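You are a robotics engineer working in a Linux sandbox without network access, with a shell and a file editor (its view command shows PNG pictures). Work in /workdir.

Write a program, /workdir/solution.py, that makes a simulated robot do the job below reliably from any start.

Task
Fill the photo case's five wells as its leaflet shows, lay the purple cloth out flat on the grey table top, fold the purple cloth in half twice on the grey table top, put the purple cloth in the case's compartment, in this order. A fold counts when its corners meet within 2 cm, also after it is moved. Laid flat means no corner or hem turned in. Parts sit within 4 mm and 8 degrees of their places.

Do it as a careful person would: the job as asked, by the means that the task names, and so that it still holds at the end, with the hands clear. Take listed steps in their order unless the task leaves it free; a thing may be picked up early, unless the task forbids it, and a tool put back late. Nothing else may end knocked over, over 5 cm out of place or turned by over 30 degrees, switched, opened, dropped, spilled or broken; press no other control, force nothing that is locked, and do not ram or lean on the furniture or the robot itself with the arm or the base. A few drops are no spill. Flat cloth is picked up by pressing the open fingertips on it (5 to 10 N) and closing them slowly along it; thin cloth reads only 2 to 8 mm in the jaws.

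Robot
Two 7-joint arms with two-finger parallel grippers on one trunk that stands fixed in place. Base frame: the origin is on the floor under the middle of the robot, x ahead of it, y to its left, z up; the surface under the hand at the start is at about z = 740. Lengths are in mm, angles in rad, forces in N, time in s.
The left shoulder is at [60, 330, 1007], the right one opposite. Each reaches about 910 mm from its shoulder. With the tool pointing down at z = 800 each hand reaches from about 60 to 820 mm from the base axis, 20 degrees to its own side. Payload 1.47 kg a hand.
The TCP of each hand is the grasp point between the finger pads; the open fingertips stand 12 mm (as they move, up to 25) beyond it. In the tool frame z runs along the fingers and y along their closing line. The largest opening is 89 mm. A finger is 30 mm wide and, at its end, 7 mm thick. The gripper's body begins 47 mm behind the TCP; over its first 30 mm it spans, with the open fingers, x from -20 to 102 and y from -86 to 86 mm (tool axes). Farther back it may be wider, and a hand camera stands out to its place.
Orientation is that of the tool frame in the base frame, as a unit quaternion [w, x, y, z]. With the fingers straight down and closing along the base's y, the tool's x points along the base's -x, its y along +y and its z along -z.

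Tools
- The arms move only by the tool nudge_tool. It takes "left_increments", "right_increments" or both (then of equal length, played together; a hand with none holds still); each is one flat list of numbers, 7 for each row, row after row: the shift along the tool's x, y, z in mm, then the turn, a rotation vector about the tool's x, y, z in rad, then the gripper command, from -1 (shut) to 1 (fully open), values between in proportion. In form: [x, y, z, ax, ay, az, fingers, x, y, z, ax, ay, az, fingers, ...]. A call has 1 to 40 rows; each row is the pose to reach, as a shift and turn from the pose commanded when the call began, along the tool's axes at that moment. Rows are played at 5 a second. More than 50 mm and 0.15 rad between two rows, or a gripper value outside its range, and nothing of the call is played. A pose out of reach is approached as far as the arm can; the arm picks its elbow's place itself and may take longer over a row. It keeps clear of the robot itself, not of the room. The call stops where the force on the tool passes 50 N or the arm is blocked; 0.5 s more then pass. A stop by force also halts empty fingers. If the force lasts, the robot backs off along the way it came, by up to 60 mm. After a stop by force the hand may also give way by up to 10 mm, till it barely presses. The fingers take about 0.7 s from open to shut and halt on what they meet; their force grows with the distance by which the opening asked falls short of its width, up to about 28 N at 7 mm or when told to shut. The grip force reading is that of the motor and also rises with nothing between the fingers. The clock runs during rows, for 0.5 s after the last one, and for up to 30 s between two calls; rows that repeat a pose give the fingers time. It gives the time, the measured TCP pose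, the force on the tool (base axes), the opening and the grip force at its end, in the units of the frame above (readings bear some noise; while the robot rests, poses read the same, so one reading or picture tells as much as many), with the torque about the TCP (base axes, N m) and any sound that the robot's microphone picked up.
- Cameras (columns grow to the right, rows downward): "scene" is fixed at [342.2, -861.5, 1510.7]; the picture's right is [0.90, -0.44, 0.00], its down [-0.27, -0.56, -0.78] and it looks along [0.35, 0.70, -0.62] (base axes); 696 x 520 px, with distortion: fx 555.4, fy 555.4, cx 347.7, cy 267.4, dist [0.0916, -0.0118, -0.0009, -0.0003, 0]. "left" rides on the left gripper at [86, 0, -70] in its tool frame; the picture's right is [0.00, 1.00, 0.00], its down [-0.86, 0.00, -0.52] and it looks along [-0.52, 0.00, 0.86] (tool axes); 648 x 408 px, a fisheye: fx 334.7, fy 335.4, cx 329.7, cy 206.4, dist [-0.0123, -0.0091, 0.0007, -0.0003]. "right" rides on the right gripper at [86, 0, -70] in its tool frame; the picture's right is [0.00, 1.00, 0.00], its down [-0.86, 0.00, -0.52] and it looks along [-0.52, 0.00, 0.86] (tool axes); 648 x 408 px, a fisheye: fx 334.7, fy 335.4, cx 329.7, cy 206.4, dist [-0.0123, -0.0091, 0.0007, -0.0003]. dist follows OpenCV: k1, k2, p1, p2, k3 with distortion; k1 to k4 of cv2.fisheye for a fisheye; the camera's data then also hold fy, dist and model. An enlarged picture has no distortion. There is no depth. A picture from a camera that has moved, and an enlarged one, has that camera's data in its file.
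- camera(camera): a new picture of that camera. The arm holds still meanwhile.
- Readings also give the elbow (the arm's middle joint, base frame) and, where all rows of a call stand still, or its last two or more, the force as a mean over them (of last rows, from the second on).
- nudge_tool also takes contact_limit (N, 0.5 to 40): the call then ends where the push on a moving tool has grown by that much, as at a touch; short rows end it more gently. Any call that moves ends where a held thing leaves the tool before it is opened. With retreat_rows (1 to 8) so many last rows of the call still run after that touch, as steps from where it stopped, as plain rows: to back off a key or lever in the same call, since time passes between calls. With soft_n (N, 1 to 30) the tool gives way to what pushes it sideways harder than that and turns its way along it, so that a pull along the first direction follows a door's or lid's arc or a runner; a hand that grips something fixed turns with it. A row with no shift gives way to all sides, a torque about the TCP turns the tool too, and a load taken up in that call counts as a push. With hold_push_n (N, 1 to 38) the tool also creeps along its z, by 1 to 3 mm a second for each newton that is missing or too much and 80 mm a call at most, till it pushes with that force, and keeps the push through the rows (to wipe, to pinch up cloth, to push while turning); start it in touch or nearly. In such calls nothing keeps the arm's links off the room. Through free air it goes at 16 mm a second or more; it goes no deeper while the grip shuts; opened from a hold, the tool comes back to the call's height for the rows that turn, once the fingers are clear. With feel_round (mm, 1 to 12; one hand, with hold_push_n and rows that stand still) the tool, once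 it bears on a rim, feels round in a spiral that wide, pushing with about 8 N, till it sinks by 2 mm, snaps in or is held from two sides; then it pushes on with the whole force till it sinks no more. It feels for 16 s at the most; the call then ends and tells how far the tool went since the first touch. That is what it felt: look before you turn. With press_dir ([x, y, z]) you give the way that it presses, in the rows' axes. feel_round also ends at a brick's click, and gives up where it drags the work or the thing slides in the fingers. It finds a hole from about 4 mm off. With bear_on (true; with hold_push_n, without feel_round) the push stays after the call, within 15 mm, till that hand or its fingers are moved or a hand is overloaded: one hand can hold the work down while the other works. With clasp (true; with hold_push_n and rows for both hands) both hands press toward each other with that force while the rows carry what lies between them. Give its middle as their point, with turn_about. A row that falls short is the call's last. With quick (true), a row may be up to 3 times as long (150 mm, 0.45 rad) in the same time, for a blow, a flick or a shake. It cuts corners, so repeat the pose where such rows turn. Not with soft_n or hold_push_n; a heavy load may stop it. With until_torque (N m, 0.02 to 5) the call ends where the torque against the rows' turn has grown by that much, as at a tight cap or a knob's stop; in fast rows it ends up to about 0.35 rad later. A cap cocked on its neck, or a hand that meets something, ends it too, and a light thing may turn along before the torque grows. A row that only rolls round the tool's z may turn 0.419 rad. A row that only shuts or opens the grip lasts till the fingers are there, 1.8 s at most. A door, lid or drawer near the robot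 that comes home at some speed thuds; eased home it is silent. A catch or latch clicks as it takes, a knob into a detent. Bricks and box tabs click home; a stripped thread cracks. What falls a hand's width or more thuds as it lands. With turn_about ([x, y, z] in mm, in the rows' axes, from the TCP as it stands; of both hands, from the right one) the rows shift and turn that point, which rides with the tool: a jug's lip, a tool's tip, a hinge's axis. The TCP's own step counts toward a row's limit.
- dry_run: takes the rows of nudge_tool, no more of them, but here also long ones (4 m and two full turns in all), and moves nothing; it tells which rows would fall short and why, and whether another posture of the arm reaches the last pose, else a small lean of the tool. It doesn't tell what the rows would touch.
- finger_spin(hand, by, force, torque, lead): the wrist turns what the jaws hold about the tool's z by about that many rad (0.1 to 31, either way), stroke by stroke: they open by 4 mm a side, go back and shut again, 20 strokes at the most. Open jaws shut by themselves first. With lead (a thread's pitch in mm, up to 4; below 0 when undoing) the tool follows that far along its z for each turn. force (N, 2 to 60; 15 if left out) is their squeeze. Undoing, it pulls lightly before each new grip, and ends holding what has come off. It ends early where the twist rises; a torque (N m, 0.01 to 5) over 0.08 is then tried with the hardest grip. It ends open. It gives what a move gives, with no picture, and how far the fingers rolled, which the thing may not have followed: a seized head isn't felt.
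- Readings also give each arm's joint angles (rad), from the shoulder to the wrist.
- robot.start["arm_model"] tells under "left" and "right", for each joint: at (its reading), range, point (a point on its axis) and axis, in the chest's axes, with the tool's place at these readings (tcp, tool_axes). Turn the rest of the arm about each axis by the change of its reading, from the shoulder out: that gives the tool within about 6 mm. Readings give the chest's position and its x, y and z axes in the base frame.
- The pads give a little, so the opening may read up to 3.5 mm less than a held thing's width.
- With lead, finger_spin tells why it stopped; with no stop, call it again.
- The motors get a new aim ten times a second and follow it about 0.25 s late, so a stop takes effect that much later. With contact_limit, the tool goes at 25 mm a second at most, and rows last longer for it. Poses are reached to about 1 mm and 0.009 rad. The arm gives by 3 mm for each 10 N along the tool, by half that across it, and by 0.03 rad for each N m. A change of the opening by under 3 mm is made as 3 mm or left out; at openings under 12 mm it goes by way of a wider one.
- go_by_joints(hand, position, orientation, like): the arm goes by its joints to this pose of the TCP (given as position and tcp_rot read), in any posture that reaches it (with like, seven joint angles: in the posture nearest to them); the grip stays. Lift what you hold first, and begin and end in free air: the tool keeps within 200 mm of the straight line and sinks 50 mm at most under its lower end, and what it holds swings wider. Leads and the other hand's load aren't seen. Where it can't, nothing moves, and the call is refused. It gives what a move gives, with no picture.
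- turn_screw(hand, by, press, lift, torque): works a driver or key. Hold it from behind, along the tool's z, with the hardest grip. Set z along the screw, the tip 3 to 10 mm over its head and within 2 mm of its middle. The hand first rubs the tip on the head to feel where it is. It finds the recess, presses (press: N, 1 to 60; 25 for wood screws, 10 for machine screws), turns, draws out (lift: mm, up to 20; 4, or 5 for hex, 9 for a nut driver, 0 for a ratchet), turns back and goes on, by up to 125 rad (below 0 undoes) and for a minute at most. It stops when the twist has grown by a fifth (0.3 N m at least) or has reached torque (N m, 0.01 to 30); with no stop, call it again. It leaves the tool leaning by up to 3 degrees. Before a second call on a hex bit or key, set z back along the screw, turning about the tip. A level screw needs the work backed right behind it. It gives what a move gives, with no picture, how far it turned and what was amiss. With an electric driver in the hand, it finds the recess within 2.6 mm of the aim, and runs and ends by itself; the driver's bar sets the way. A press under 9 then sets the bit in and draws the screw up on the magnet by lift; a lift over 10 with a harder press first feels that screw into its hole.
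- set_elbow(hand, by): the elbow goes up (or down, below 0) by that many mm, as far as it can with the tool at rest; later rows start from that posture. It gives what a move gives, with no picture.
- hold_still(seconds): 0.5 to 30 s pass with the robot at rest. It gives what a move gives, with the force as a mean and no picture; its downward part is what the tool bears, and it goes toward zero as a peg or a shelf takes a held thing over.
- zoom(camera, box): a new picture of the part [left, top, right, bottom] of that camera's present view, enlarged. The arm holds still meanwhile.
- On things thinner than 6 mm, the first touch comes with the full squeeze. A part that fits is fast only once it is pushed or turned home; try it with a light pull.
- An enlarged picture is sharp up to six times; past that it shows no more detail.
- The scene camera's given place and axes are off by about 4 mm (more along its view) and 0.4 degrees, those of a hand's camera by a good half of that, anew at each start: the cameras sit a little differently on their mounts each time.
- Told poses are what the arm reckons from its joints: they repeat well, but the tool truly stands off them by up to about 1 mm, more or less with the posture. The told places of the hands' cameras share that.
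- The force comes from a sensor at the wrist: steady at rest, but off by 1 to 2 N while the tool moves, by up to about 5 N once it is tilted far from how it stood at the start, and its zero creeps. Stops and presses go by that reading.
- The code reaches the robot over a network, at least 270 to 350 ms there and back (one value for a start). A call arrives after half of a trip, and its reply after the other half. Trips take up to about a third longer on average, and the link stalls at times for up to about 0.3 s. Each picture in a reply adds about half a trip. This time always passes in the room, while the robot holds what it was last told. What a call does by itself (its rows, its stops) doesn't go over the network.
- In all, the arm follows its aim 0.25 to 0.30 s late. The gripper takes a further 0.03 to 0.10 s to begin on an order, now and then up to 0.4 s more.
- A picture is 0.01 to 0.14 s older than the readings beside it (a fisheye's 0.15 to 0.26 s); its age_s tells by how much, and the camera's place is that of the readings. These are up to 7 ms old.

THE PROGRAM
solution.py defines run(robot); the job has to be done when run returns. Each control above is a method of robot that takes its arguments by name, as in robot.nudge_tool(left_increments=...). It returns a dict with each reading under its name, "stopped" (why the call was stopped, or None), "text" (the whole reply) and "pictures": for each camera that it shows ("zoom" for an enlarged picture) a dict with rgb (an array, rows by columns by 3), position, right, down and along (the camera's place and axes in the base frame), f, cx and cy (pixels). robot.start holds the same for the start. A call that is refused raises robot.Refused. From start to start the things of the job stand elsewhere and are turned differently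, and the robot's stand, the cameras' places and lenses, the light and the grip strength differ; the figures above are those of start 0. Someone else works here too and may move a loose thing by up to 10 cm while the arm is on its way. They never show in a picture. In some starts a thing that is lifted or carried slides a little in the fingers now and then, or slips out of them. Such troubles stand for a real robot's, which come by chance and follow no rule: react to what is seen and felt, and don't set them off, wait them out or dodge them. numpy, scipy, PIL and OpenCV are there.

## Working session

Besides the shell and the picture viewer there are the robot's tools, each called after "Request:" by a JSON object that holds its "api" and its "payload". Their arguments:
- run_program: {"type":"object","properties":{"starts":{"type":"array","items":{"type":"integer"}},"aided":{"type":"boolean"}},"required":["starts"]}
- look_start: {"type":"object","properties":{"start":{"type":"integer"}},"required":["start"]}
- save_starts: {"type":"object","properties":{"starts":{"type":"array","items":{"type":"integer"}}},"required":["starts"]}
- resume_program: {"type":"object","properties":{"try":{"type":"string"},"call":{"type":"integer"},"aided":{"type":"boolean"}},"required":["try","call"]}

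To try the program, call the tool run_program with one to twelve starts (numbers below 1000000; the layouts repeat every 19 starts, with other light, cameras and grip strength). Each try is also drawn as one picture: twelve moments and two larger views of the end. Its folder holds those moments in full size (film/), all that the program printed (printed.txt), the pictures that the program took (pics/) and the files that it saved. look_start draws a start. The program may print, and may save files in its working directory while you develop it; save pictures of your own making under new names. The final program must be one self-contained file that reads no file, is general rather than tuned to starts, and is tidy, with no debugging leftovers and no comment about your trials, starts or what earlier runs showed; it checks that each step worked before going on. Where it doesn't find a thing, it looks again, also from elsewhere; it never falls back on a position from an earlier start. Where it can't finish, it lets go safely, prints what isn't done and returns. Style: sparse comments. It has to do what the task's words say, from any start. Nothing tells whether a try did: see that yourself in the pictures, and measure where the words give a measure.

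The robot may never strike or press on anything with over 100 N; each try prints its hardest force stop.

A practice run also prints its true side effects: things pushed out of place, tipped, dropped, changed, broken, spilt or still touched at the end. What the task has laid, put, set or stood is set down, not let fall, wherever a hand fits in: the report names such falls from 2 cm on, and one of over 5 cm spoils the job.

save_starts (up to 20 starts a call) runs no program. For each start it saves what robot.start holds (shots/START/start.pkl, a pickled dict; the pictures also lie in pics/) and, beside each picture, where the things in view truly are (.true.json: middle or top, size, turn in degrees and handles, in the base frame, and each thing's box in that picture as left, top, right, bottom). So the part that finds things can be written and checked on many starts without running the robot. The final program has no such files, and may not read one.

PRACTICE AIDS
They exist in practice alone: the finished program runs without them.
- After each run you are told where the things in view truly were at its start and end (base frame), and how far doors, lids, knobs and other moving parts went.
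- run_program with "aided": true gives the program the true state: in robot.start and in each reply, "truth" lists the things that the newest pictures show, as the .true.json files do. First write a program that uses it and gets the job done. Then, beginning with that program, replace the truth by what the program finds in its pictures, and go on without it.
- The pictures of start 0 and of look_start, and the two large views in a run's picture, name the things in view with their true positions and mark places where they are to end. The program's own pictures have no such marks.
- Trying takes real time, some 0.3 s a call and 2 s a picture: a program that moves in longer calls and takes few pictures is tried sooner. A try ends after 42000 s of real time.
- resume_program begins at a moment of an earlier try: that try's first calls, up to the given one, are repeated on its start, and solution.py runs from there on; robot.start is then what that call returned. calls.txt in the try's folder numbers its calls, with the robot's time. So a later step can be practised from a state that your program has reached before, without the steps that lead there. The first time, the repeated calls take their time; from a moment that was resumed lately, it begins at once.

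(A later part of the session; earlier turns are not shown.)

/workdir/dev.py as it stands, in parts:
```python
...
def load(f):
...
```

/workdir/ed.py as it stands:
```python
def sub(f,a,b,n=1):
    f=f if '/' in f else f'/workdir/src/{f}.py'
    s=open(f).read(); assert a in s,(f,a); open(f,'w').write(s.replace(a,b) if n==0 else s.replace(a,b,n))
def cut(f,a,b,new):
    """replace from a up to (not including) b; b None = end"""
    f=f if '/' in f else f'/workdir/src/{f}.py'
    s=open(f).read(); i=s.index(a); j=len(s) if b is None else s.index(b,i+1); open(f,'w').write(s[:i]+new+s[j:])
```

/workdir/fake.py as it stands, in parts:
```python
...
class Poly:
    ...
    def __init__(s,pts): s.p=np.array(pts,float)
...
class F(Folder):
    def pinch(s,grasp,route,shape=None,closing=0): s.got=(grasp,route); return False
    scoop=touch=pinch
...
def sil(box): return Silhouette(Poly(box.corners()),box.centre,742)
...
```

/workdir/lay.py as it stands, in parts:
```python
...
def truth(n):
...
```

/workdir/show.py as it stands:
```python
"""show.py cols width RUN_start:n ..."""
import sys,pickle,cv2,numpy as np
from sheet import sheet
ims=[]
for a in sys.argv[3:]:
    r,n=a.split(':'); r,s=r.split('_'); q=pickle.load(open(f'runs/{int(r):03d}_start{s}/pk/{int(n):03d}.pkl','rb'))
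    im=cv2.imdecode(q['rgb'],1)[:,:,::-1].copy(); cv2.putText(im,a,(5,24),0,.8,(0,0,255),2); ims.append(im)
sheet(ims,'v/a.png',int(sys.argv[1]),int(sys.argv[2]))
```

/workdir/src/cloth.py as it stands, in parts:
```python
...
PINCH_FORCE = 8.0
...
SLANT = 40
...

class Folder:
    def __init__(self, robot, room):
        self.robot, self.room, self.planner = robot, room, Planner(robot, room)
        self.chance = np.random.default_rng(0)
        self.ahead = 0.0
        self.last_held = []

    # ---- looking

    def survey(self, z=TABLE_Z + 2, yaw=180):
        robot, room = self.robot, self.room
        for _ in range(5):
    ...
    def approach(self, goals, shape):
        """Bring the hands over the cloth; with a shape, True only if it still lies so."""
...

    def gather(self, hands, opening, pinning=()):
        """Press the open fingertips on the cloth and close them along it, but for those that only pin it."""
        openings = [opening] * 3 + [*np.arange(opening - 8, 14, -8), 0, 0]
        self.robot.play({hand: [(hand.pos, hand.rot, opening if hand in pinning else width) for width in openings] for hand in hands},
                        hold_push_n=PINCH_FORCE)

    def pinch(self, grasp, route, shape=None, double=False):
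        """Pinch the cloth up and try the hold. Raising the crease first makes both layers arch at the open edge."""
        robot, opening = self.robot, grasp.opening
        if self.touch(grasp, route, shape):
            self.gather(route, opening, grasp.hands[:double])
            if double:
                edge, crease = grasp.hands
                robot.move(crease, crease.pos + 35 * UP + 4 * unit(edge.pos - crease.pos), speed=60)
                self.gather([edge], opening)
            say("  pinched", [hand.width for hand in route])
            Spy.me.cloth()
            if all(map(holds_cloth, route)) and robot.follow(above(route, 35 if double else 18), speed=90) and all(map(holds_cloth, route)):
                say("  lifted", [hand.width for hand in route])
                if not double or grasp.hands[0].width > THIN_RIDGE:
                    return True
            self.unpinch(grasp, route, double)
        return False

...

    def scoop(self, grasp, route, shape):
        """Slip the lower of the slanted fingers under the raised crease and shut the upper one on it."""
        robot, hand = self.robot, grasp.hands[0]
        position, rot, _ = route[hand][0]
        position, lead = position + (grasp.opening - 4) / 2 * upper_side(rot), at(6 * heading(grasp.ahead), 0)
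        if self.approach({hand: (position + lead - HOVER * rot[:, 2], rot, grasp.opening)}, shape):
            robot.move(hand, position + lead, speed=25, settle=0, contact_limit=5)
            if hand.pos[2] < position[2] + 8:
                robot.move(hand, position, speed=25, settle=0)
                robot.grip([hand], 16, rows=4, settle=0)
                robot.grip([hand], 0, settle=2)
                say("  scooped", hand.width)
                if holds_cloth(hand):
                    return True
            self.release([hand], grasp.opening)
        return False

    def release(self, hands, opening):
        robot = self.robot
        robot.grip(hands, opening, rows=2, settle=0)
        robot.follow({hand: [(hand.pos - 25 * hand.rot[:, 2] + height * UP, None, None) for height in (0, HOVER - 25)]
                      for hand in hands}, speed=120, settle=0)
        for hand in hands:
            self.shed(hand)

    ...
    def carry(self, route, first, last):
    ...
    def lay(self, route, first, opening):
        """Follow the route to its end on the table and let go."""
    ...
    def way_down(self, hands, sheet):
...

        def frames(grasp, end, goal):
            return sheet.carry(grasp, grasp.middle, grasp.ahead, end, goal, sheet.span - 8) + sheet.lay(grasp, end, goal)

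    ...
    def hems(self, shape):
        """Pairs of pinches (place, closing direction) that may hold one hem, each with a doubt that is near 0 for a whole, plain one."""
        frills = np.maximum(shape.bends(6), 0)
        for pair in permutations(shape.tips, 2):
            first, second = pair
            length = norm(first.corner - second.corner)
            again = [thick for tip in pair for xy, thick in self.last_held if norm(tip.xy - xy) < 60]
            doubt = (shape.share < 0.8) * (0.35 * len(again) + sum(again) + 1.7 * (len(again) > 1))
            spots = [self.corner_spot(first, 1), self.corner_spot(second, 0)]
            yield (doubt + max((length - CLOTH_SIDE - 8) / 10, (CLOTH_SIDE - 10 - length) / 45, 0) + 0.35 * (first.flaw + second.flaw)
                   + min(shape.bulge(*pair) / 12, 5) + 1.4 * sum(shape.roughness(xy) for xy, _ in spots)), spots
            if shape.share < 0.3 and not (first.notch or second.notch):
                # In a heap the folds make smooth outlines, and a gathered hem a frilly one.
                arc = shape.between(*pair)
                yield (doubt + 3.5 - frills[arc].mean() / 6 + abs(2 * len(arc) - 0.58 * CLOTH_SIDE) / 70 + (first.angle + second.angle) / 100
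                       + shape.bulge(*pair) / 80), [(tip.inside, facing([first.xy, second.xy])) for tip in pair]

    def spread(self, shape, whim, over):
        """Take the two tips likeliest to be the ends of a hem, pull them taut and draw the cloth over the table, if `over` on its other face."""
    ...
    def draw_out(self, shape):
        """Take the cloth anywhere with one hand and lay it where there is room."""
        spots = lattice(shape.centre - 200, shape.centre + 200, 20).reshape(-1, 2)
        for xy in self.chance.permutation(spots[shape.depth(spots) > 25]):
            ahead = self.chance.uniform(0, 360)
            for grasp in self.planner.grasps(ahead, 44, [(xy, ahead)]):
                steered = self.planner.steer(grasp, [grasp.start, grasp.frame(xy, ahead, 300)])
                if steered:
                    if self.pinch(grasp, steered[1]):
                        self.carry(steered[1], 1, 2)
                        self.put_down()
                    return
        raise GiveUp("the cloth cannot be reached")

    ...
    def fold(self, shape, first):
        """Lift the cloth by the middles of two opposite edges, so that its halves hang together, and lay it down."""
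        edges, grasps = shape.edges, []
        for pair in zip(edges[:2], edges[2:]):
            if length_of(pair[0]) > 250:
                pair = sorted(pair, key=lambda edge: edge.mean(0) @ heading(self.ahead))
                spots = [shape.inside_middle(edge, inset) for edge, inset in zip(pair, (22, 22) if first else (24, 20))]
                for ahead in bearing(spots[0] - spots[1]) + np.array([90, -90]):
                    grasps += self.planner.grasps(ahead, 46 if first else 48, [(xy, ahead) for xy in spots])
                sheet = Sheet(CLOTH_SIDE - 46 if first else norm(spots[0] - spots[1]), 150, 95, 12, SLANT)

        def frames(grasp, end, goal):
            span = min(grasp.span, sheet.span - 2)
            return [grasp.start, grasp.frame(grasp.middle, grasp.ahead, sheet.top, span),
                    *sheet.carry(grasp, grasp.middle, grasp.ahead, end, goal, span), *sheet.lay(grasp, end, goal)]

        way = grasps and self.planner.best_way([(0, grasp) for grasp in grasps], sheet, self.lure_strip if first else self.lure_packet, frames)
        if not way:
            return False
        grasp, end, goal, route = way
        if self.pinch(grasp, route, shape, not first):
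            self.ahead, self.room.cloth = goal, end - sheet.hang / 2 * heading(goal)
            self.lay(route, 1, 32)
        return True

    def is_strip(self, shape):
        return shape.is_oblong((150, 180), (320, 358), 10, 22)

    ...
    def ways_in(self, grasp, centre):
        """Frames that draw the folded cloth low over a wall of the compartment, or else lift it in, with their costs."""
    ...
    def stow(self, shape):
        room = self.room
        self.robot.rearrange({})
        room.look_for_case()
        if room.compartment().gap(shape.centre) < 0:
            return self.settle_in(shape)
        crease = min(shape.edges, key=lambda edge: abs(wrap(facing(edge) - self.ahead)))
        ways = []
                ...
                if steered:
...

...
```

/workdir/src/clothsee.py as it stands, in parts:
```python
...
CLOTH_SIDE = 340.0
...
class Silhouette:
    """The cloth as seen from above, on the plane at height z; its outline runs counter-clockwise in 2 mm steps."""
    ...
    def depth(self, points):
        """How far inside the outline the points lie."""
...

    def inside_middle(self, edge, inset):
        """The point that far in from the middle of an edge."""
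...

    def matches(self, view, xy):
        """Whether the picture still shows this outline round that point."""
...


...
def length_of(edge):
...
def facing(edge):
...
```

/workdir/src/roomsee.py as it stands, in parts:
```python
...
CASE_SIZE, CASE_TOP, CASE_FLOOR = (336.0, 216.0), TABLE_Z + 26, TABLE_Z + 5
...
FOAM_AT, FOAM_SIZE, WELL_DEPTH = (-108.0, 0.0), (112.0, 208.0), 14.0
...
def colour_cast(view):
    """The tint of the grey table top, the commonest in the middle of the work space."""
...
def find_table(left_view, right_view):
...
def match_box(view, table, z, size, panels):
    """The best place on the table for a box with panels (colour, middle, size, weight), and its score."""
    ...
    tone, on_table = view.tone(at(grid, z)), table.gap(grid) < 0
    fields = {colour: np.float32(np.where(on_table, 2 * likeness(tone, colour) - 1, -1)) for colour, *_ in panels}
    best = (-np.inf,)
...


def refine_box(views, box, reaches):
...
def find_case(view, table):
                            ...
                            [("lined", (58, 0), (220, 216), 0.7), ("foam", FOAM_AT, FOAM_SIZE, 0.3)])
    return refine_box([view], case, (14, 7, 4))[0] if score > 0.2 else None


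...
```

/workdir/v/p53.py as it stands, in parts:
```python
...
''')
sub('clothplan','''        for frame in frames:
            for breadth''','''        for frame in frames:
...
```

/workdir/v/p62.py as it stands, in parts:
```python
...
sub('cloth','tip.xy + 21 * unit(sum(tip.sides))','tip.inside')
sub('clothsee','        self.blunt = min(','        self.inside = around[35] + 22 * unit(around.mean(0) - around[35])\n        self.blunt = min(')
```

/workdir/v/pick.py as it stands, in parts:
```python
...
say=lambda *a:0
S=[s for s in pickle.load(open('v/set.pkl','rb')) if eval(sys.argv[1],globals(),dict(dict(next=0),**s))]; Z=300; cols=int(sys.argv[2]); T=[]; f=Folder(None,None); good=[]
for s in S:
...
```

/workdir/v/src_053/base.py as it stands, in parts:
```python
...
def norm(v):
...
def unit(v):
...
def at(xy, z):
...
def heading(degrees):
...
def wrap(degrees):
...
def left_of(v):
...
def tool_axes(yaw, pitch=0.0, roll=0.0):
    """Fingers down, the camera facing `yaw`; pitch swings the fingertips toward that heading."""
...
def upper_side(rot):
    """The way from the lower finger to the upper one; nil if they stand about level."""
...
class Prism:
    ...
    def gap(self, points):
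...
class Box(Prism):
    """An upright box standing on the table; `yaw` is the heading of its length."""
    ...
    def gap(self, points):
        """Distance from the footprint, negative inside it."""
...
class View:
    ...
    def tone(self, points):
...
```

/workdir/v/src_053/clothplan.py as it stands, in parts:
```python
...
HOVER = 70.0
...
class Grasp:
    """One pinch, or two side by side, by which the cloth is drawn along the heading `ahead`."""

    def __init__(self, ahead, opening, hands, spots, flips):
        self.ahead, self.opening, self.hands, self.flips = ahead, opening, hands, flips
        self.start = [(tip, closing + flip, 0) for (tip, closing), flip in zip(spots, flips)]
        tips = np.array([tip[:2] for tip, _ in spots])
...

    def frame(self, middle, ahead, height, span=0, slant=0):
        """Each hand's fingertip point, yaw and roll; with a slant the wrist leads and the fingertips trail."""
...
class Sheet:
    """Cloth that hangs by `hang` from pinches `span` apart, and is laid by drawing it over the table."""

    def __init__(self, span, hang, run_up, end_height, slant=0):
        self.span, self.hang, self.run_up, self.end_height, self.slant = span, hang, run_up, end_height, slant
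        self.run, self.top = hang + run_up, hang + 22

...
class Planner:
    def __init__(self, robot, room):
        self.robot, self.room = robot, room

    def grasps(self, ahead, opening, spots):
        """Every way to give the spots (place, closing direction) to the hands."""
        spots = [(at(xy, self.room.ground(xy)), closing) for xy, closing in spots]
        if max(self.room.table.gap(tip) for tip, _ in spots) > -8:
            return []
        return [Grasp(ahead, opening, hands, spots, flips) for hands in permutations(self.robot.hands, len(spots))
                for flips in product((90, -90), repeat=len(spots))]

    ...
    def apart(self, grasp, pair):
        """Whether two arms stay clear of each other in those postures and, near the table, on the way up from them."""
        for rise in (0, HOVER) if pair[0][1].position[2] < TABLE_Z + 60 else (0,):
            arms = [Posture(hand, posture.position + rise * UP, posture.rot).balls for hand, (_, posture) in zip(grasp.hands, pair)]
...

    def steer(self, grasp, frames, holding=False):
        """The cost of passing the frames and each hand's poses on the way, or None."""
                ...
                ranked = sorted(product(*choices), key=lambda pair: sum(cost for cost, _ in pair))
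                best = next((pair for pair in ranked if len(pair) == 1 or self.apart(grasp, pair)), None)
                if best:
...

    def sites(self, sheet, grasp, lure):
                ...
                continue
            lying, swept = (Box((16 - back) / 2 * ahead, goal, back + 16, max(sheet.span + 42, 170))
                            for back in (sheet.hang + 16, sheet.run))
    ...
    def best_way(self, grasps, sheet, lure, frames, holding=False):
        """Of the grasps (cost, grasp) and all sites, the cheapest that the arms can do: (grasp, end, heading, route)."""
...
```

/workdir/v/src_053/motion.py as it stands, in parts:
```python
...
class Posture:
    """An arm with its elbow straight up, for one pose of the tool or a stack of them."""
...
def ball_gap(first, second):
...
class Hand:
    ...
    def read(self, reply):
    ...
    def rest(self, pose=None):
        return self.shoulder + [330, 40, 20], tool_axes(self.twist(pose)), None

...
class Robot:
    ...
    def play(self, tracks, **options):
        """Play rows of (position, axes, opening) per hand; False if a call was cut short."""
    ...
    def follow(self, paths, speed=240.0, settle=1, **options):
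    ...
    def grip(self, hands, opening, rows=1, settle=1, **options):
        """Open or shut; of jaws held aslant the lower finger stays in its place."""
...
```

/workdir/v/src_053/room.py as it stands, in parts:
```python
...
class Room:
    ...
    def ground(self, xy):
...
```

View /workdir/v/a.png

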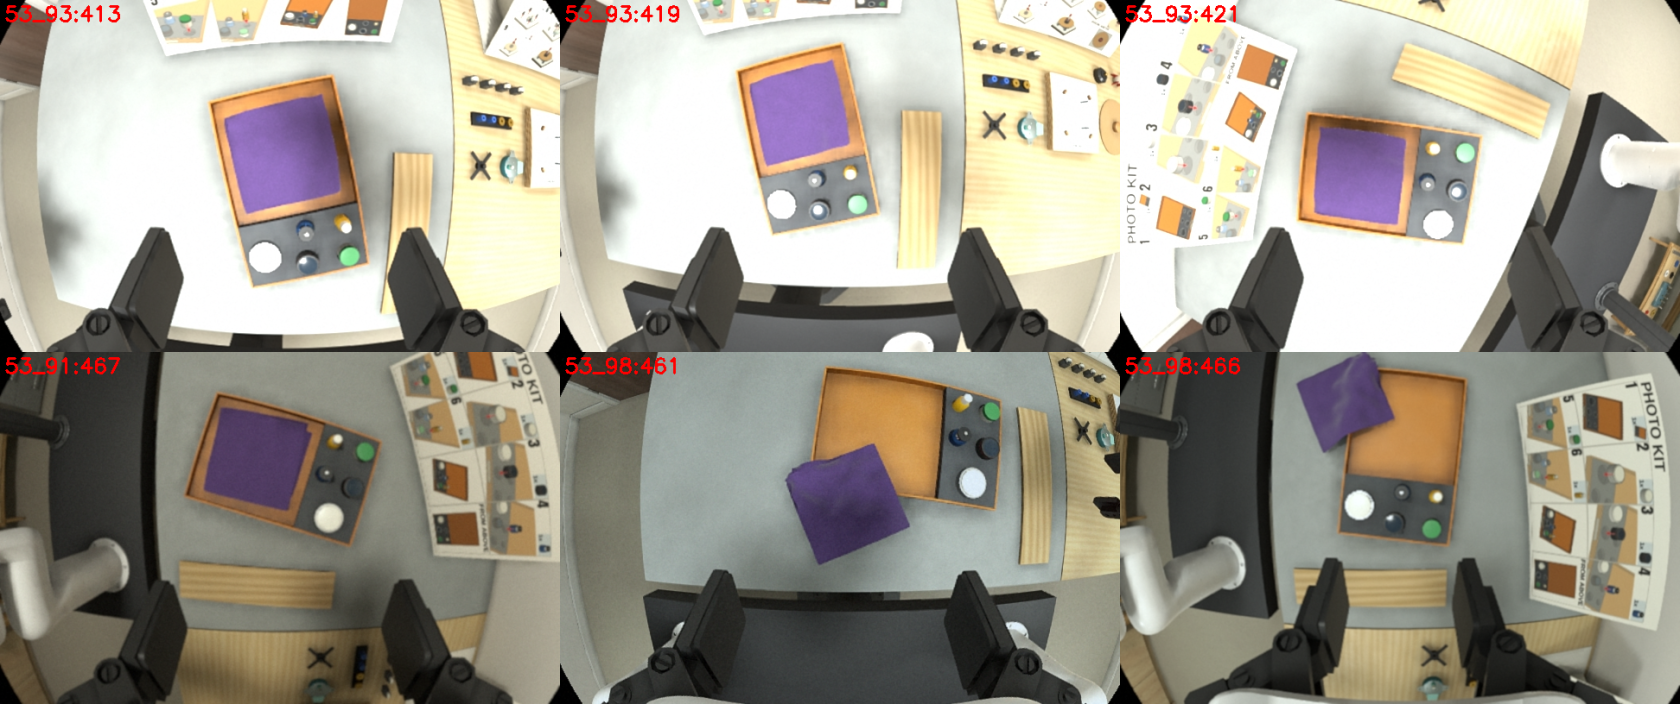

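```bash
cd /workdir && cat > v/p63.py <<'EOF'
from ed import *
sub('roomsee','''    fields = {colour''','''    tone[..., 2] -= np.nanpercentile(np.r_[tone[on_table, 2], 0], 60) - 0.1
    fields = {colour''')
sub('cloth','length) / 45, 0)','length) / 55, 0)'); sub('cloth','1.4 * sum(shape.rough','1.8 * sum(shape.rough')
EOF
PYTHONPATH=. python3 v/p63.py; cat > v/case2.py <<'EOF'
exec(open('dev.py').read())
rng=np.random.default_rng(0)
for d in sorted(glob.glob('runs/053*')):
    F=sorted(glob.glob(d+'/pk/*.pkl')); first=[load(g) for g in F[:2]]
    for g in first: g.cast=colour_cast(g)
    table=find_table(*first); out=[]
    for g in F[1:]:
        v=load(g)
        if v.model!='fisheye' or v.origin[2]<1150: continue
        c=v.truth['orange photo case']; true=Box(c['centre'],c['yaw']+90,336,216); inside=true.gap(v.truth['purple cloth']['centre'])<0
        if not inside and rng.random()>0.15 and g!=F[1]: continue
        v.cast=[g for g in first if g.side==v.side][0].cast
        score,case=match_box(v, table, CASE_TOP, CASE_SIZE,[("lined", (58, 0), (220, 216), 0.7), ("foam", FOAM_AT, FOAM_SIZE, 0.3)])
        case,seen=refine_box([v],case,(14,7,4)); bad=norm(case.centre-true.centre)>12 or abs(wrap(2*(case.yaw-true.yaw)))>8
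        out.append(f"{'IN' if inside else ''}{score*100:.0f}/{seen*100:.0f}"+(f'BAD{v.n}' if bad else ''))
    print(d[-3:],*out)
EOF
python3 v/case2.py; ./lx 053_start98 438 460 230 | sed 's/ q\[[^]]*\]//g' | grep -v 'camera\|zoom'
```

```text
100 80/83 78/73 73/73 39/60 33/57 53/68 24/83 43/55
102 81/91 63/66 59/57 63/67 63/67 66/65
t86 88/89 65/48 66/59 63/71
t87 83/91 67/80 67/85 67/89 70/78BAD284 65/87 66/88
t88 87/66 64/44BAD241 64/45BAD255 64/48BAD275 63/48 66/46BAD360 67/43BAD378 IN25/78 IN34/68 IN34/71 IN34/80 IN25/77
t89 78/80 72/86 IN26/86 IN31/81 IN31/77 IN26/89 IN31/78 69/62 70/65 IN26/81 IN31/77 IN31/82 IN27/85 IN31/82 67/68
t90 80/84 70/72 68/72 70/72 68/88 IN28/99 IN32/86 IN29/100 68/69 IN31/98 IN29/95 IN31/97 68/64
t91 76/60 58/86 68/69 60/87 IN24/94 IN14/61 IN11/60 IN13/64
t92 84/89 69/66 65/59 66/63 66/54 65/55
t93 83/90 70/71 70/56 IN25/90 IN32/91 IN23/92 IN26/91
t95 79/69 60/85 70/89 62/66 71/79
t98 76/66 67/67 70/86 65/56 61/56 56/51BAD355
survey [347,235] 25 [([319,120],0),([464,206],0),([377,352],0.5),([228,262],0)] [170,168,170,175]
   true [[383,346,741],[369,348,741],[370,349,744],[367,339,757]] 0.27 757 d [14,3,17,24,14,18]
  oblong [168,169,170,174] 2 3.1969 -8.4
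PHASE put the cloth in the compartment
[440] {left: 6,right: 6} t=1148 L[389,369,1026] F[-0.2,0,0] w88 R[389,-290,1026] F[0.1,-0.2,-0.2] w31
[441] {right: 6} t=1150 R[478,-230,1201] F[-0.3,-0.5,-0.4] w31
  room [599,-8] [478,-104] 83 [348,233]
  stow 4.6 left -59 [[395,159,769],[380,-44,833],[562,-52,789]] [32,32,32,32,32,32,40,36,19,19,19]
[443] set_elbow {hand: left,by: 112297470189634} t=1154 L[389,370,1026] F[-0.2,0.3,0.2] w88
[444] {left: 8,right: 8} t=1157 L[409,134,837] F[-0.6,0.5,0.2] w40 R[389,-289,1027] F[0.2,-0.5,-0.2] w31
  match 0 794
[446] {left: 15,contact_limit: 5} t=1161 L[390,166,778] F[-0.6,0.5,0.5] w40
[447] {left: 2} t=1163 L[387,170,779] F[-0.6,0.5,0.5] w40
[448] {left: 4} t=1164 L[392,162,772] F[-0.8,0.4,0.6] w16
[449] {left: 3} t=1166 L[394,158,769] F[-1,1.1,2.5] w2.8
  scooped 2.8
[450] {left: 24} t=1169 L[387,-63,831] F[-1,0.9,0.1] w2.8 !! ['left hand out of reach,approached as far as the arm can: row 12 (row 12: the arm would meet the other arm; short by 21 mm and 0.087 rad
  w [2.8]
   true [[417,108,746],[404,110,748],[407,111,753],[395,109,775]] 0.22 820 d [13,6,25,36,13,28]
[451] {right: 2} t=1171 R[389,-289,1027] F[0.2,-0.4,-0.3] w49
[452] {left: 5,right: 5} t=1172 L[387,-63,831] F[-1.1,0.9,0.1] w2.8 R[389,-289,1027] F[0.3,-0.3,-0.3] w49 !! ['left hand out of reach,approached as far as the arm can: 
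  way 0.4 [('l',[383,-49],-171)] 9 -> [665,190] 0 [[20,10,10,10,0]]
[453] {left: 35} t=1174 L[386,-61,833] F[-0.9,1,0.2] w2.8 !! ['left hand out of reach,approached as far as the arm can: row 1 (row 1: the arm would meet the other arm; short by 26 mm and 0.017 rad)'
  w [2.8]
   true [[417,108,746],[404,110,748],[407,111,753],[395,109,774]] 0.22 822 d [13,6,24,36,13,28]
[454] {left: 11,contact_limit: 4} t=1177 L[386,-62,792] F[-1,0.6,2.1] w2.8 !! ["stopped in row 11 (left hand): touch
[455] {left: 2} t=1178 L[384,-46,804] F[-0.9,0.9,0.6] w44
[456] {left: 4} t=1180 L[387,-60,833] F[-0.8,1,0.5] w44 !! ['left hand out of reach,approached as far as the arm can: row 3 (row 3: the arm would meet the other arm; short by 13 mm and 0 rad)']
[458] {left: 21,right: 21} t=1185 L[427,188,1139] F[-0.3,0.9,-0.3] w88 R[390,-290,1026] F[-0.1,-0.3,-0.2] w49
[460] {left: 6,right: 6} t=1188 L[314,12,1138] F[-0.4,1,-0.3] w88 R[390,-289,1026] F[0.1,-0.1,0] w49
```

```bash
cd /workdir
ls runs/053_start95/pk | tr '\n' ' ' | grep -o '32[0-9].pkl' | tr '\n' ' '; python3 show.py 4 480 53_95:323 53_95:324 53_95:325 53_92:471 53_92:472 53_91:445 53_91:446 53_98:438 53_98:439 53_89:283 53_89:284 53_90:251
```

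```text
320.pkl 322.pkl 323.pkl 324.pkl 325.pkl 329.pkl 
```

View /workdir/v/a.png

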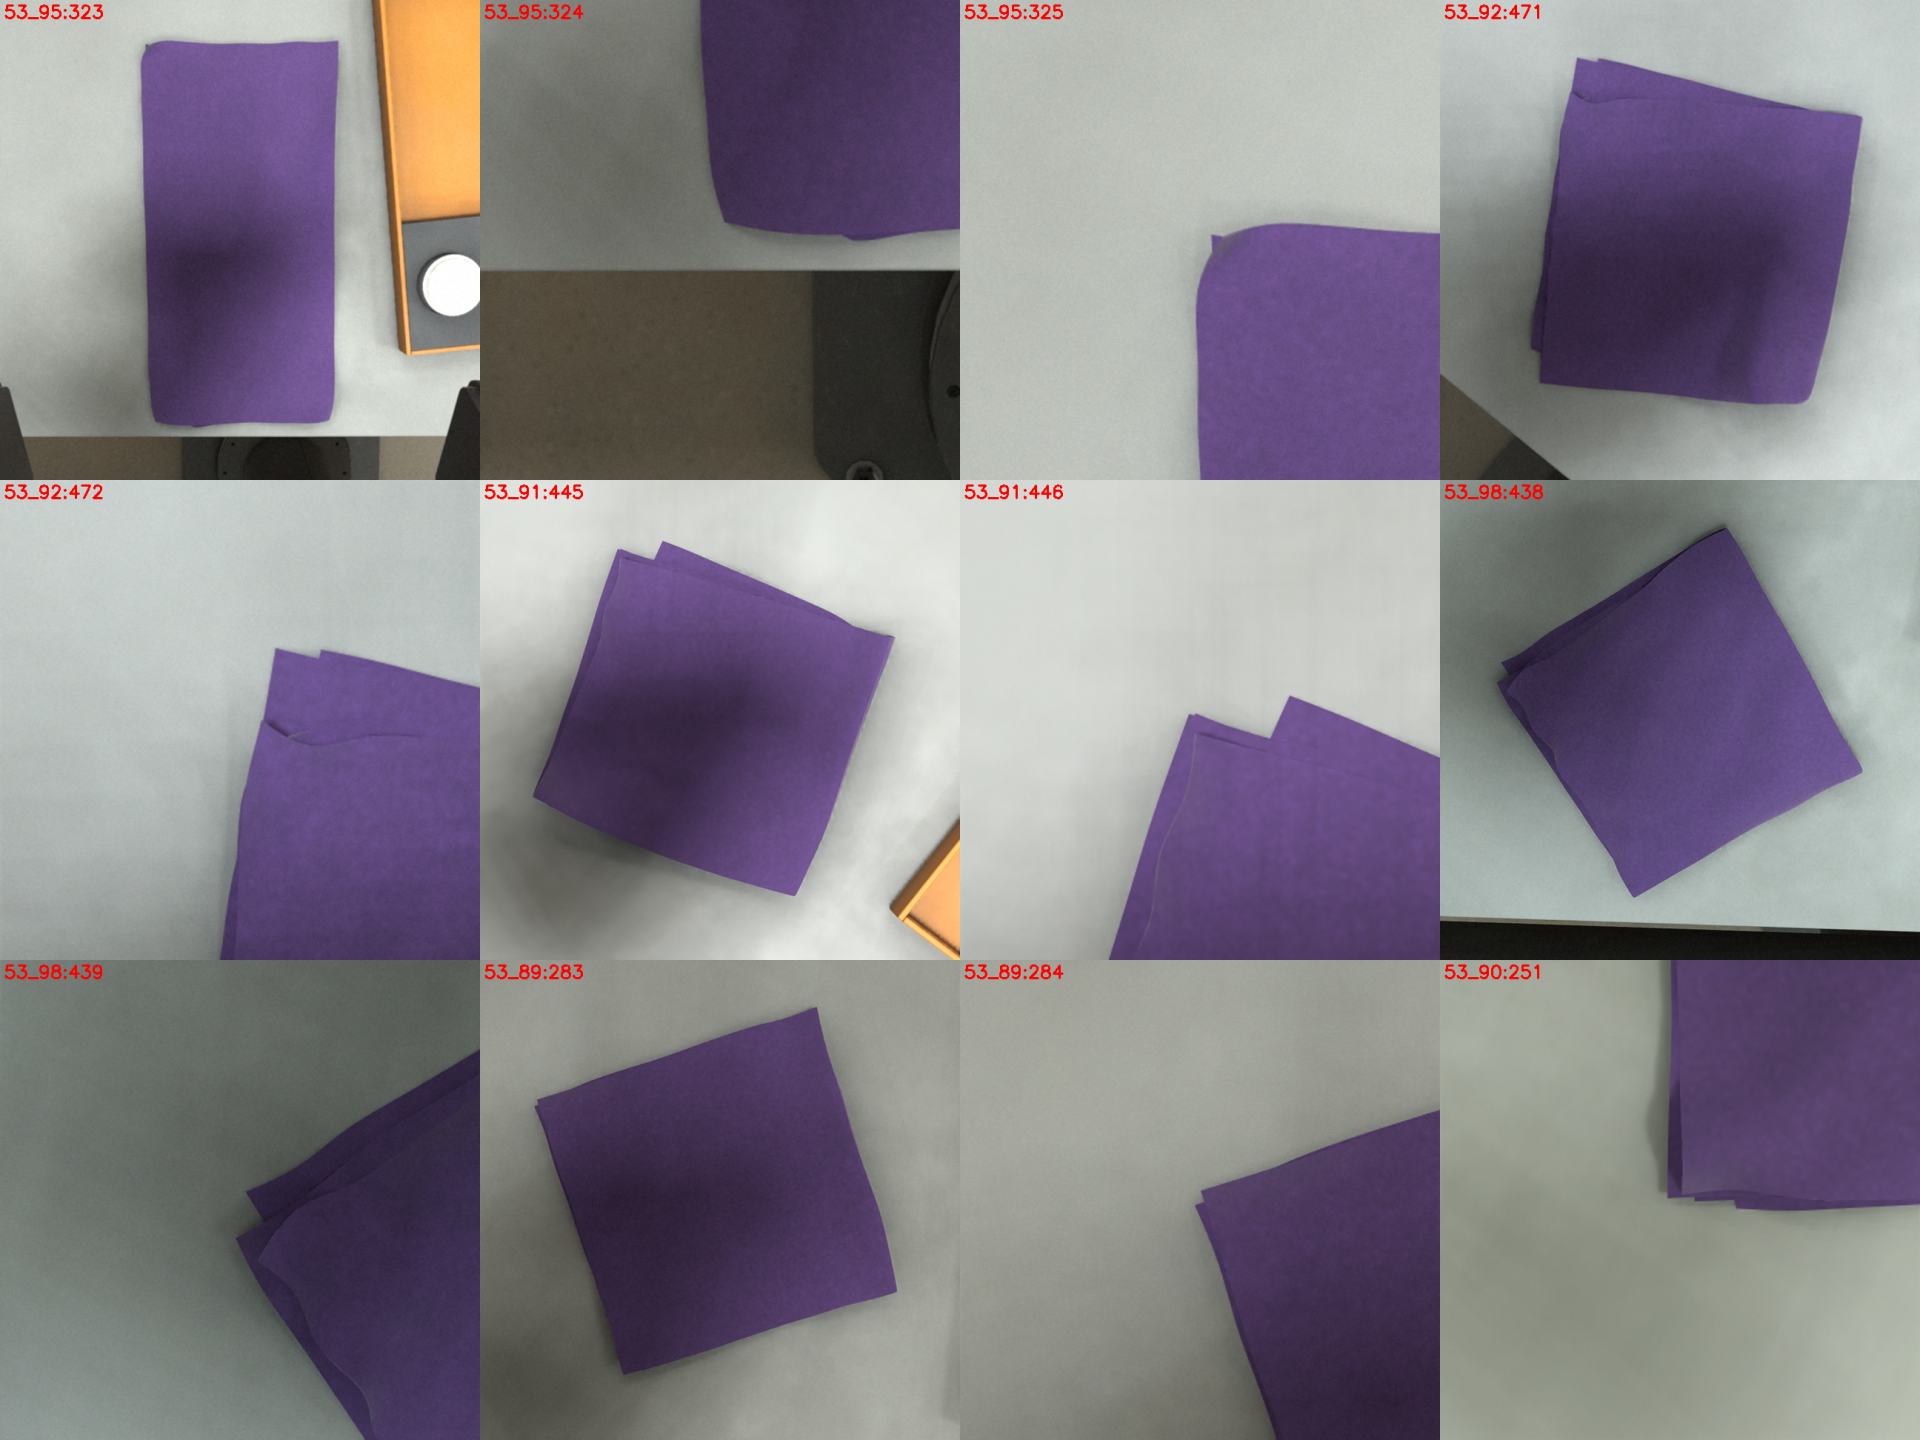

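```bash
cd /workdir && cat > v/p64.py <<'EOF'
from ed import *
sub('roomsee','if score > 0.2 else None','if score > 0.03 else None')
sub('motion','self.shoulder + [330, 40, 20]','self.shoulder + [310, 100 * np.sign(self.shoulder[1]), 25]')
# planner: slanted starts, idle arm
sub('clothplan','''    def __init__(self, ahead, opening, hands, spots, flips):''','''    def __init__(self, ahead, opening, hands, spots, flips, slant=0):''')
sub('clothplan','(tip, closing + flip, 0) for','(tip, closing + flip, slant * np.sign(flip)) for')
sub('clothplan','def grasps(self, ahead, opening, spots):','def grasps(self, ahead, opening, spots, slant=0):')
sub('clothplan','(at(xy, self.room.ground(xy)), closing)','(at(xy, self.room.ground(xy) + (7.5 if slant else 0)), closing)')
sub('clothplan','Grasp(ahead, opening, hands, spots, flips) for','Grasp(ahead, opening, hands, spots, flips, slant) for')
sub('clothplan','''        """Whether two arms stay clear of each other in those postures and, near the table, on the way up from them."""
''','''        """Whether the arms stay clear of each other in those postures and, near the table, on the way up from them."""
        if len(pair) == 1:
            return all(ball_gap(pair[0][1].balls, balls) > 30 for hand, balls in self.resting.items() if hand not in grasp.hands)
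''')
sub('clothplan','if len(pair) == 1 or self.apart(grasp, pair))','if self.apart(grasp, pair))')
sub('clothplan','''        self.robot, self.room = robot, room
''','''        self.robot, self.room = robot, room
        self.resting = {hand: Posture(hand, hand.rest()[0], tool_axes(180)).balls for hand in robot.hands}
''')
cut('clothsee','    def inside_middle(','    def matches(','''    def inside(self, edge, inset, share=0.5):
        """The point that far in from an edge, at that share of its length."""
        along, foot = unit(edge[1] - edge[0]), edge[0] + share * (edge[1] - edge[0])
        return foot + (inset - self.depth(foot + np.outer(range(-25, 26, 5), along)).mean()) * left_of(along)

    def edge_facing(self, ahead):
        return min(self.edges, key=lambda edge: abs(wrap(facing(edge) - ahead)))

''')
sub('cloth','inside_middle','inside',0)
cut('cloth','    def scoop(','    def release(','''    def scoop(self, grasp, route, shape):
        """Slip the lower of the slanted fingers under the raised crease and shut the upper one on it."""
        robot = self.robot

        def poses(lead, back=0):
            return {hand: [(position + (grasp.opening - 4) / 2 * upper_side(rot) + at(lead * heading(grasp.ahead), 0) - back * rot[:, 2],
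                            rot, grasp.opening)] for hand, ((position, rot, _), *_) in route.items()}

        if self.approach({hand: path[0] for hand, path in poses(6, HOVER).items()}, shape):
            robot.follow(poses(6), speed=25, settle=0, contact_limit=5)
            if all(hand.pos[2] < path[0][0][2] + 8 for hand, path in poses(6).items()):
                robot.follow(poses(0), speed=25, settle=0)
                robot.grip(route, 16, rows=4, settle=0)
                robot.grip(route, 0, settle=2)
                say("  scooped", [hand.width for hand in route])
                if all(map(holds_cloth, route)):
                    return True
            self.release(grasp.hands, grasp.opening)
        return False

''')
cut('cloth','    def gather(','    def pinch(','''    def gather(self, hands, opening, pinning=(), least=0):
        """Press the open fingertips on the cloth and close them along it, but for those that only pin it."""
        openings = [opening] * 3 + [*np.arange(opening - 8, max(least + 2, 14), -8), least, least]
        self.robot.play({hand: [(hand.pos, hand.rot, opening if hand in pinning else width) for width in openings] for hand in hands},
                        hold_push_n=PINCH_FORCE)

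    def bite(self, hand, opening):
        self.gather([hand], opening)

''')
sub('cloth','self.gather([edge], opening)','self.bite(edge, opening)')
cut('cloth','        def frames(grasp, end, goal):\n            span = min(','    def is_strip(','''        return self.hang_and_lay(grasps, sheet, self.lure_strip if first else self.lure_packet,
                                 lambda grasp, route: self.pinch(grasp, route, shape, not first))

    def smooth_strip(self, shape):
        """Lift the once folded cloth by the ends of its crease and lay it down again."""
        crease = shape.edge_facing(self.ahead)
        spots = [(shape.inside(crease, 10, share), facing(crease)) for share in (0.12, 0.88)]
        sheet = Sheet(CLOTH_SIDE - 0.24 * length_of(crease), 150, 95, 12, SLANT)
        return any(self.hang_and_lay(self.planner.grasps(facing(crease), 40, spots, slant), sheet, self.lure_strip,
                                     lambda grasp, route: self.scoop(grasp, route, shape)) for slant in (SLANT, 32))

    def hang_and_lay(self, grasps, sheet, lure, take):
        """Take the cloth by the best of those grasps and lay it doubled; False if none is in reach."""
        def frames(grasp, end, goal):
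            return [grasp.start, grasp.frame(grasp.middle, grasp.ahead, sheet.top, min(grasp.span, sheet.span - 2)),
                    *sheet.carry(grasp, grasp.middle, grasp.ahead, end, goal, sheet.span - 2), *sheet.lay(grasp, end, goal)]

        way = self.planner.best_way([(0, grasp) for grasp in grasps], sheet, lure, frames)
        if way and take(way[0], way[3]):
            _, end, self.ahead, route = way
            self.room.cloth = end - sheet.hang / 2 * heading(self.ahead)
            self.lay(route, 1, 32)
        return bool(way)

''')
sub('cloth','''                sheet = Sheet(CLOTH_SIDE - 46 if first else norm(spots[0] - spots[1]), 150, 95, 12, SLANT)

''','''        sheet = Sheet(min([CLOTH_SIDE - 46] + [grasp.span for grasp in grasps]), 150, 95, 12, SLANT)
''')
sub('cloth','46 if first else 48','46 if first else self.W2')
sub('cloth','class Folder:\n','class Folder:\n    W2 = 48\n\n')
cut('cloth','        crease = min(shape.edges','                if steered:\n                    ways.append','''        crease, ways = shape.edge_facing(self.ahead), []
        slant = SLANT if room.case.gap(crease.mean(0)) > 90 else 32
        for grasp in self.planner.grasps(facing(crease), 40, [(shape.inside(crease, 10), facing(crease))], slant):
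            for cost, frames in self.ways_in(grasp, shape.centre):
                steered = self.planner.steer(grasp, [grasp.start] + frames)
''')
sub('clothplan','max(sheet.span + 42, 170))','np.interp(sheet.span, (128, 250, 298, 470), (170, 340, 340, 512)))')
EOF
PYTHONPATH=. python3 v/p64.py; sed -i 's/f=Folder(None,None)/f=Folder.__new__(Folder); f.last_held=[]/' v/pick.py; cat fake.py fk.sh v/x_flip.py build.py
```

```text
"""offline planner test with a fake robot and synthetic cloth"""
exec(open("/workdir/lay.py").read().split("if _"+"_name")[0])
import time
class Poly:
    """a view that shows a purple polygon"""
    def __init__(s,pts): s.p=np.array(pts,float)
    def tone(s,P):
        inside=Prism(s.p,0).gap(P)<0
        return np.where(inside[...,None],[0.3,-0.5,-0.5],[0,0,0])
def setup(n):
    T=truth(n)
    class Api: start=pickle.load(open(f'/workdir/shots/{n}/start.pkl','rb'))
    b=Robot(Api); room=Room(b)
    room.table=Box(T['grey table top']['top'],0,797,920); c=T['orange photo case']
    room.case=Box(c['centre'],bearing(np.subtract(T["case's compartment"]['top'],c['centre'])),336,216,766)
    for k,t in T.items():
        if 'leaflet' in k: room.leaflet=Box(t['centre'],t['yaw'],*t['size'][:2],1010)
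    for k,y in zip(KINDS,(-70,-35,0,35,70)): room.parts[k]=Part(k,at(room.case.point([-90,y]),752+k.height/2),UP)
    return b,room
class F(Folder):
    def pinch(s,grasp,route,shape=None,closing=0): s.got=(grasp,route); return False
    scoop=touch=pinch
def spy(f):
    old=f.planner.best_way
    def bw(*a,**k): f.way=old(*a,**k); return f.way
    f.planner.best_way=bw
def sil(box): return Silhouette(Poly(box.corners()),box.centre,742)
if __name__=='__main__':
  for n in map(int,sys.argv[1:]):
    b,room=setup(n); f=F(b,room); spy(f); print('== layout',n,'comp',room.compartment().centre.round(),round(room.case.yaw)); t=time.time()
    box=Box(truth(n)['purple cloth']['centre'],20,190,170)
    for i in range(2):
        if not f.spread(sil(box),0,i>0): print('NO SPREAD'); break
        box=Box(f.way[1]-150*heading(f.way[2]),f.way[2],340,340)
    for sg in (1,-1):
        if not f.square_up(Silhouette(Poly(box.corners()+sg*8*np.outer([1,1,-1,-1],box.axes[0])),box.centre,742)): print('NO SQUARE')
    if not f.fold(sil(box),True): print('NO FOLD1'); continue
    box=Box(f.way[1]-70*heading(f.way[2]),f.way[2],168,340)
    if not f.fold(sil(box),False): print('NO FOLD2'); continue
    box=Box(f.way[1]-70*heading(f.way[2]),f.way[2],165,168); f.ahead=f.way[2]
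    b.rearrange=lambda g:0; room.look_for_case=lambda:0
    if not f.stow(sil(box)): print('NO STOW')
    print('  %.1fs'%(time.time()-t))
cat /tmp/f1.txt /tmp/f2.txt | grep -v diagonals | sed 's/\.0\b//g; s/, /,/g' | awk '/^==/{n=0} {n++; if(n==2||n==3){if($1!="way")print; next} print}' | cut -c1-170

Spy.cap=70*60
def _work(self):
    x=Spy.me; f=self.folder; f.chance=np.random.default_rng(x.no)
    self.room.survey(); self.done=1; self.packer.make_room()
    s=f.survey()
    while 1:
        s=self.fold_and_stow(self.lay_flat(s))
        if self.done==5: say('SUCCESS')
        say('PHASE again'); f.draw_out(s); s=f.survey()
Job.work=_work
_survey0=Folder.survey
def _survey(self,z=TABLE_Z+2,yaw=180):
    s=_survey0(self,z,yaw); x=Spy.me; C=np.array(x.truth['purple cloth']['own_corners'])
    hand=self.robot.left if norm(self.robot.left.pos-s.view.tool[0])<1 else self.robot.right
    if z>TABLE_Z+3:
        done=[]
        for c in C:
            if all(norm(c-d)>60 for d in done): done.append(c); self.robot.zoom(hand,c,60)
    elif s.share>0.90 and yaw==180 and sys._getframe(1).f_code.co_name=='flatten':
        bad=[q for q in s.edges[:,0] if (c:=C[np.linalg.norm(C[:,:2]-q,axis=1).argmin()])[2]>745 or c[2]>742.5 and 12<norm(c[:2]-q)<45]
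        if bad:
            say('IRON',[q.round().tolist() for q in bad],s.depth(np.array(bad)))
            for q in bad: self.robot.zoom(hand,at(q,745),60)
            for q in bad: self.iron(s,q); x.cloth()
            s=_survey0(self,z,yaw)
    return s
Folder.survey=_survey
_pinch0=Folder.pinch
def _pinch(self,grasp,route,shape=None,double=False):
    if not double: self.trials=0; return _pinch0(self,grasp,route,shape)
    self.TENT=[(18,11),(24,11),(13,11),(18,16)][self.chance.integers(4)]; say('TENT',self.TENT)
    return _pinch0(self,grasp,route,shape,True)
Folder.pinch=_pinch
"""build.py [dev]: dev = thin loader of a frozen copy with logging; else the final file"""
import sys,re,time
src=''.join(open(f'/workdir/src/{f}.py').read() for f in open('/workdir/src/ORDER').read().split())
if sys.argv[1:]:
    spy=open('/workdir/dev.py').read(); spy=spy[spy.index('class Spy'):]
    out=src+'\nimport sys,time,pickle,os,json\n'+spy
    for f in sys.argv[2:]: out+=open(f).read()
else:
    lines=[l for l in src.split('\n') if not re.match(r'\s*(say\(|Spy\.me)',l) and not l.endswith('# dev')]
    out='\n'.join(lines)
compile(out,'solution.py','exec'); open('/workdir/solution.py','w').write(out); print(len(out.split('\n')),'lines')
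```

```bash
cd /workdir && cat > v/p65.py <<'EOF'
from ed import *
sub('clothplan','np.interp(sheet.span, (128, 250, 298, 470), (170, 340, 340, 512)))','sheet.width)')
sub('clothplan','end_height, slant=0):','end_height, slant=0, width=170):')
sub('clothplan','self.run, self.top = hang + run_up, hang + 22','self.run, self.top, self.width = hang + run_up, hang + 22, max(span + 42, width)')
sub('cloth','length_of(crease), 150, 95, 12, SLANT)','length_of(crease), 150, 95, 12, SLANT, CLOTH_SIDE)')
sub('./fake.py',"if not f.spread(sil(box),0,i>0)","if not f.spread(sil(box) if i else heap(n),0,False)")
sub('./fake.py',"if __name__","""def heap(n):
    s=[s for s in pickle.load(open('v/set.pkl','rb')) if s['k']==0 and int(s['d'].split('start')[1])%19==n][-1]
    v=load(f"{s['d']}/pk/{s['n']:03d}.pkl"); first=[load(g) for g in sorted(glob.glob(s['d']+'/pk/*.pkl'))[:2]]; v.cast=colour_cast([g for g in first if g.side==v.side][0])
    print('  true',s['C'][[1,0],:2].round().tolist()); return Silhouette(v,s['c'],742)
if __name__""")
sub('./fake.py',"    if not f.fold(sil(box),False)","    f.ahead=f.way[2]\n    if not f.smooth_strip(sil(box)): print('NO SMOOTH')\n    if not f.fold(sil(box),False)")
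EOF
PYTHONPATH=. python3 v/p65.py; (python3 fake.py 0 1 2 3 4 5 6 7 8 > /tmp/f1.txt 2>&1 &  python3 fake.py 9 10 11 12 13 14 15 16 17 18 > /tmp/f2.txt 2>&1; wait); cat /tmp/f1.txt /tmp/f2.txt | grep -v diagonals | sed 's/\.0\b//g; s/, /,/g' | awk '/^==/{n=0} {n++; if(n>3 && ($1=="way"||$1=="stow")){printf "%s ",$2; next} print}' | cut -c1-170
```

```text
== layout 0 comp [ 617. -127.] 6
  true [[487,131],[456,253]]
  way 8.2 [('r',[497,132],105),('l',[479,240],-75)] 10 -> [680,180] 345 [[0,0,20,20,11,8,20],[10,10,10,10,11,24,36]]
  neat same
1.5   neat same
1.9 6.8 3.8 0.3   34.9s
== layout 1 comp [ 627. -297.] -8
  true [[506,-63],[423,28]]
  way 8.9 [('r',[491,-71],126),('l',[445,30],-54)] 24 -> [695,100] 0 [[0,0,0,0,2,20,30],[10,10,10,10,11,20,20]]
  neat same
1.9   neat same
1.4 5.5 4.3 0.3   37.1s
== layout 2 comp [ 535. -250.] 9
  true [[422,-28],[383,95]]
  way 6.8 [('r',[446,-19],117),('l',[405,91],-63)] 20 -> [695,100] 0 [[0,0,0,0,2,20,30],[0,10,10,10,6,20,20]]
  neat same
1.4   neat same
0.9 2.4 2.8 0   31.8s
== layout 3 comp [503. -14.] 64
  true [[438,158],[376,259]]
  way 23.5 [('r',[426,157],-67),('l',[402,253],-67)] 14 -> [830,210] 345 [[0,10,20,20,10,11,32,49],[32,32,20,20,10,6,20,40]]
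  neat same
NO SPREAD
NO SQUARE
3.1 2.8 9.1 1.2   55.1s
== layout 4 comp [ 576. -157.] -3
  true [[479,178],[426,287]]
  way 7.7 [('r',[458,165],104),('l',[451,284],-76)] 3 -> [695,160] 0 [[0,0,0,0,2,20,30],[0,10,10,10,12,24,24]]
  neat same
1.4   neat same
1.8 4.6 5.3 0.2   37.1s
== layout 5 comp [372. -53.] 100
  true [[427,128],[392,261]]
  way 10.6 [('r',[422,149],103),('l',[417,266],-77)] 2 -> [680,265] 0 [[0,0,0,0,2,20,30],[0,10,10,10,2,24,24]]
  neat same
4   neat same
1.4 4.7 5.1 2.4   46.7s
== layout 6 comp [ 568. -209.] -14
  true [[453,47],[368,158]]
  way 10.1 [('r',[477,38],137),('l',[389,142],137)] 40 -> [665,110] 345 [[20,20,20,20,20,10,6,20,20],[0,0,0,0,0,0,2,20,20]]
  neat same
1.3   neat same
1.2 1.6 5.3 0.5   34.0s
== layout 7 comp [485. -70.] 44
  true [[435,139],[387,256]]
  way 10.2 [('r',[444,146],112),('l',[411,260],-68)] 16 -> [665,270] 0 [[0,0,0,0,2,20,30],[0,10,10,10,12,24,24]]
  neat same
5.4   neat same
1.7 1.7 4.8 0.2   30.5s
== layout 8 comp [ 507. -162.] 179
  true [[481,125],[447,248]]
  way 8.1 [('r',[499,126],107),('l',[477,247],-73)] 11 -> [695,150] 0 [[0,0,0,0,2,20,30],[0,10,10,10,12,24,24]]
  neat same
2.3   neat same
1.6 4.2 3.1 0.1   34.3s
== layout 9 comp [ 479. -286.] 16
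  true [[452,-10],[395,116]]
  way 7.1 [('r',[454,1],122),('l',[410,104],-58)] 23 -> [695,100] 0 [[10,10,10,10,6,20,30],[0,0,0,0,2,20,20]]
  neat same
1.8   neat same
0.7 1.1 2.5 0   32.5s
== layout 10 comp [588. -97.] 93
  true [[488,17],[401,100]]
  way 10.9 [('l',[377,34],-99),('r',[361,-86],-279)] -188 -> [305,210] 180 [[0,0,10,10,2,20,40],[0,10,45,32,17,24,40]]
  neat same
3.1   neat same
1.4 1.8 3.9 4.4   28.6s
== layout 11 comp [ 544. -153.] 22
  true [[491,133],[469,265]]
  way 7.8 [('r',[513,142],110),('l',[488,256],-70)] 12 -> [695,190] 0 [[0,0,0,0,2,20,30],[0,10,10,10,2,8,20]]
  neat same
2.1   neat same
1.5 6.4 3 0   35.0s
== layout 12 comp [ 633. -222.] 3
  true [[445,94],[386,209]]
  way 7.2 [('r',[449,100],120),('l',[405,211],-60)] 21 -> [695,100] 0 [[0,0,0,0,2,20,30],[0,10,10,10,12,20,20]]
  neat same
1.2   neat same
1.1 2.7 4.3 0.1   32.0s
== layout 13 comp [ 493. -184.] -4
  true [[443,95],[389,211]]
  way 7.9 [('r',[452,116],123),('l',[414,211],-57)] 22 -> [695,135] 0 [[10,10,10,10,6,20,30],[0,0,0,0,2,20,20]]
  neat same
1.3   neat same
1 1.3 4.1 0.2   37.3s
== layout 14 comp [ 472. -239.] -1
  true [[427,87],[374,207]]
  way 8.1 [('r',[408,89],112),('l',[393,197],-68)] 8 -> [650,65] 345 [[10,10,20,10,2,20,20],[0,0,0,0,2,20,20]]
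  neat same
1   neat same
1 2 2.3 0   36.4s
== layout 15 comp [ 410. -112.] 163
  true [[392,157],[360,288]]
  way 7.1 [('r',[411,173],112),('l',[379,280],-68)] 17 -> [695,135] 345 [[10,10,10,20,10,2,20,20],[0,0,0,0,0,2,20,20]]
  neat same
1.4   neat same
1.5 1.4 5.8 0.5   41.7s
== layout 16 comp [561. -71.] 84
  true [[469,169],[429,295]]
  way 9.9 [('r',[464,191],112),('l',[452,287],-68)] 7 -> [680,250] 0 [[0,10,10,10,2,20,30],[10,10,10,10,11,24,24]]
  neat same
4   neat same
1.9 2.1 5.4 3.5   29.1s
== layout 17 comp [612. -88.] 12
  true [[517,90],[447,220]]
  way 9.2 [('r',[543,119],128),('l',[474,228],-52)] 33 -> [650,225] 345 [[0,0,0,32,20,11,8,20],[0,0,0,0,0,2,20,36]]
  neat same
1.6   neat same
2.3 5 3.5 0.2   30.0s
== layout 18 comp [ 615. -196.] 9
  true [[534,68],[499,198]]
  way 9.3 [('r',[547,34],110),('l',[505,174],-70)] 16 -> [725,125] 345 [[0,0,0,10,10,2,20,20],[0,0,0,0,0,2,20,32]]
  neat same
1.9   neat same
1.5 3 3.5 0.1   31.5s
```

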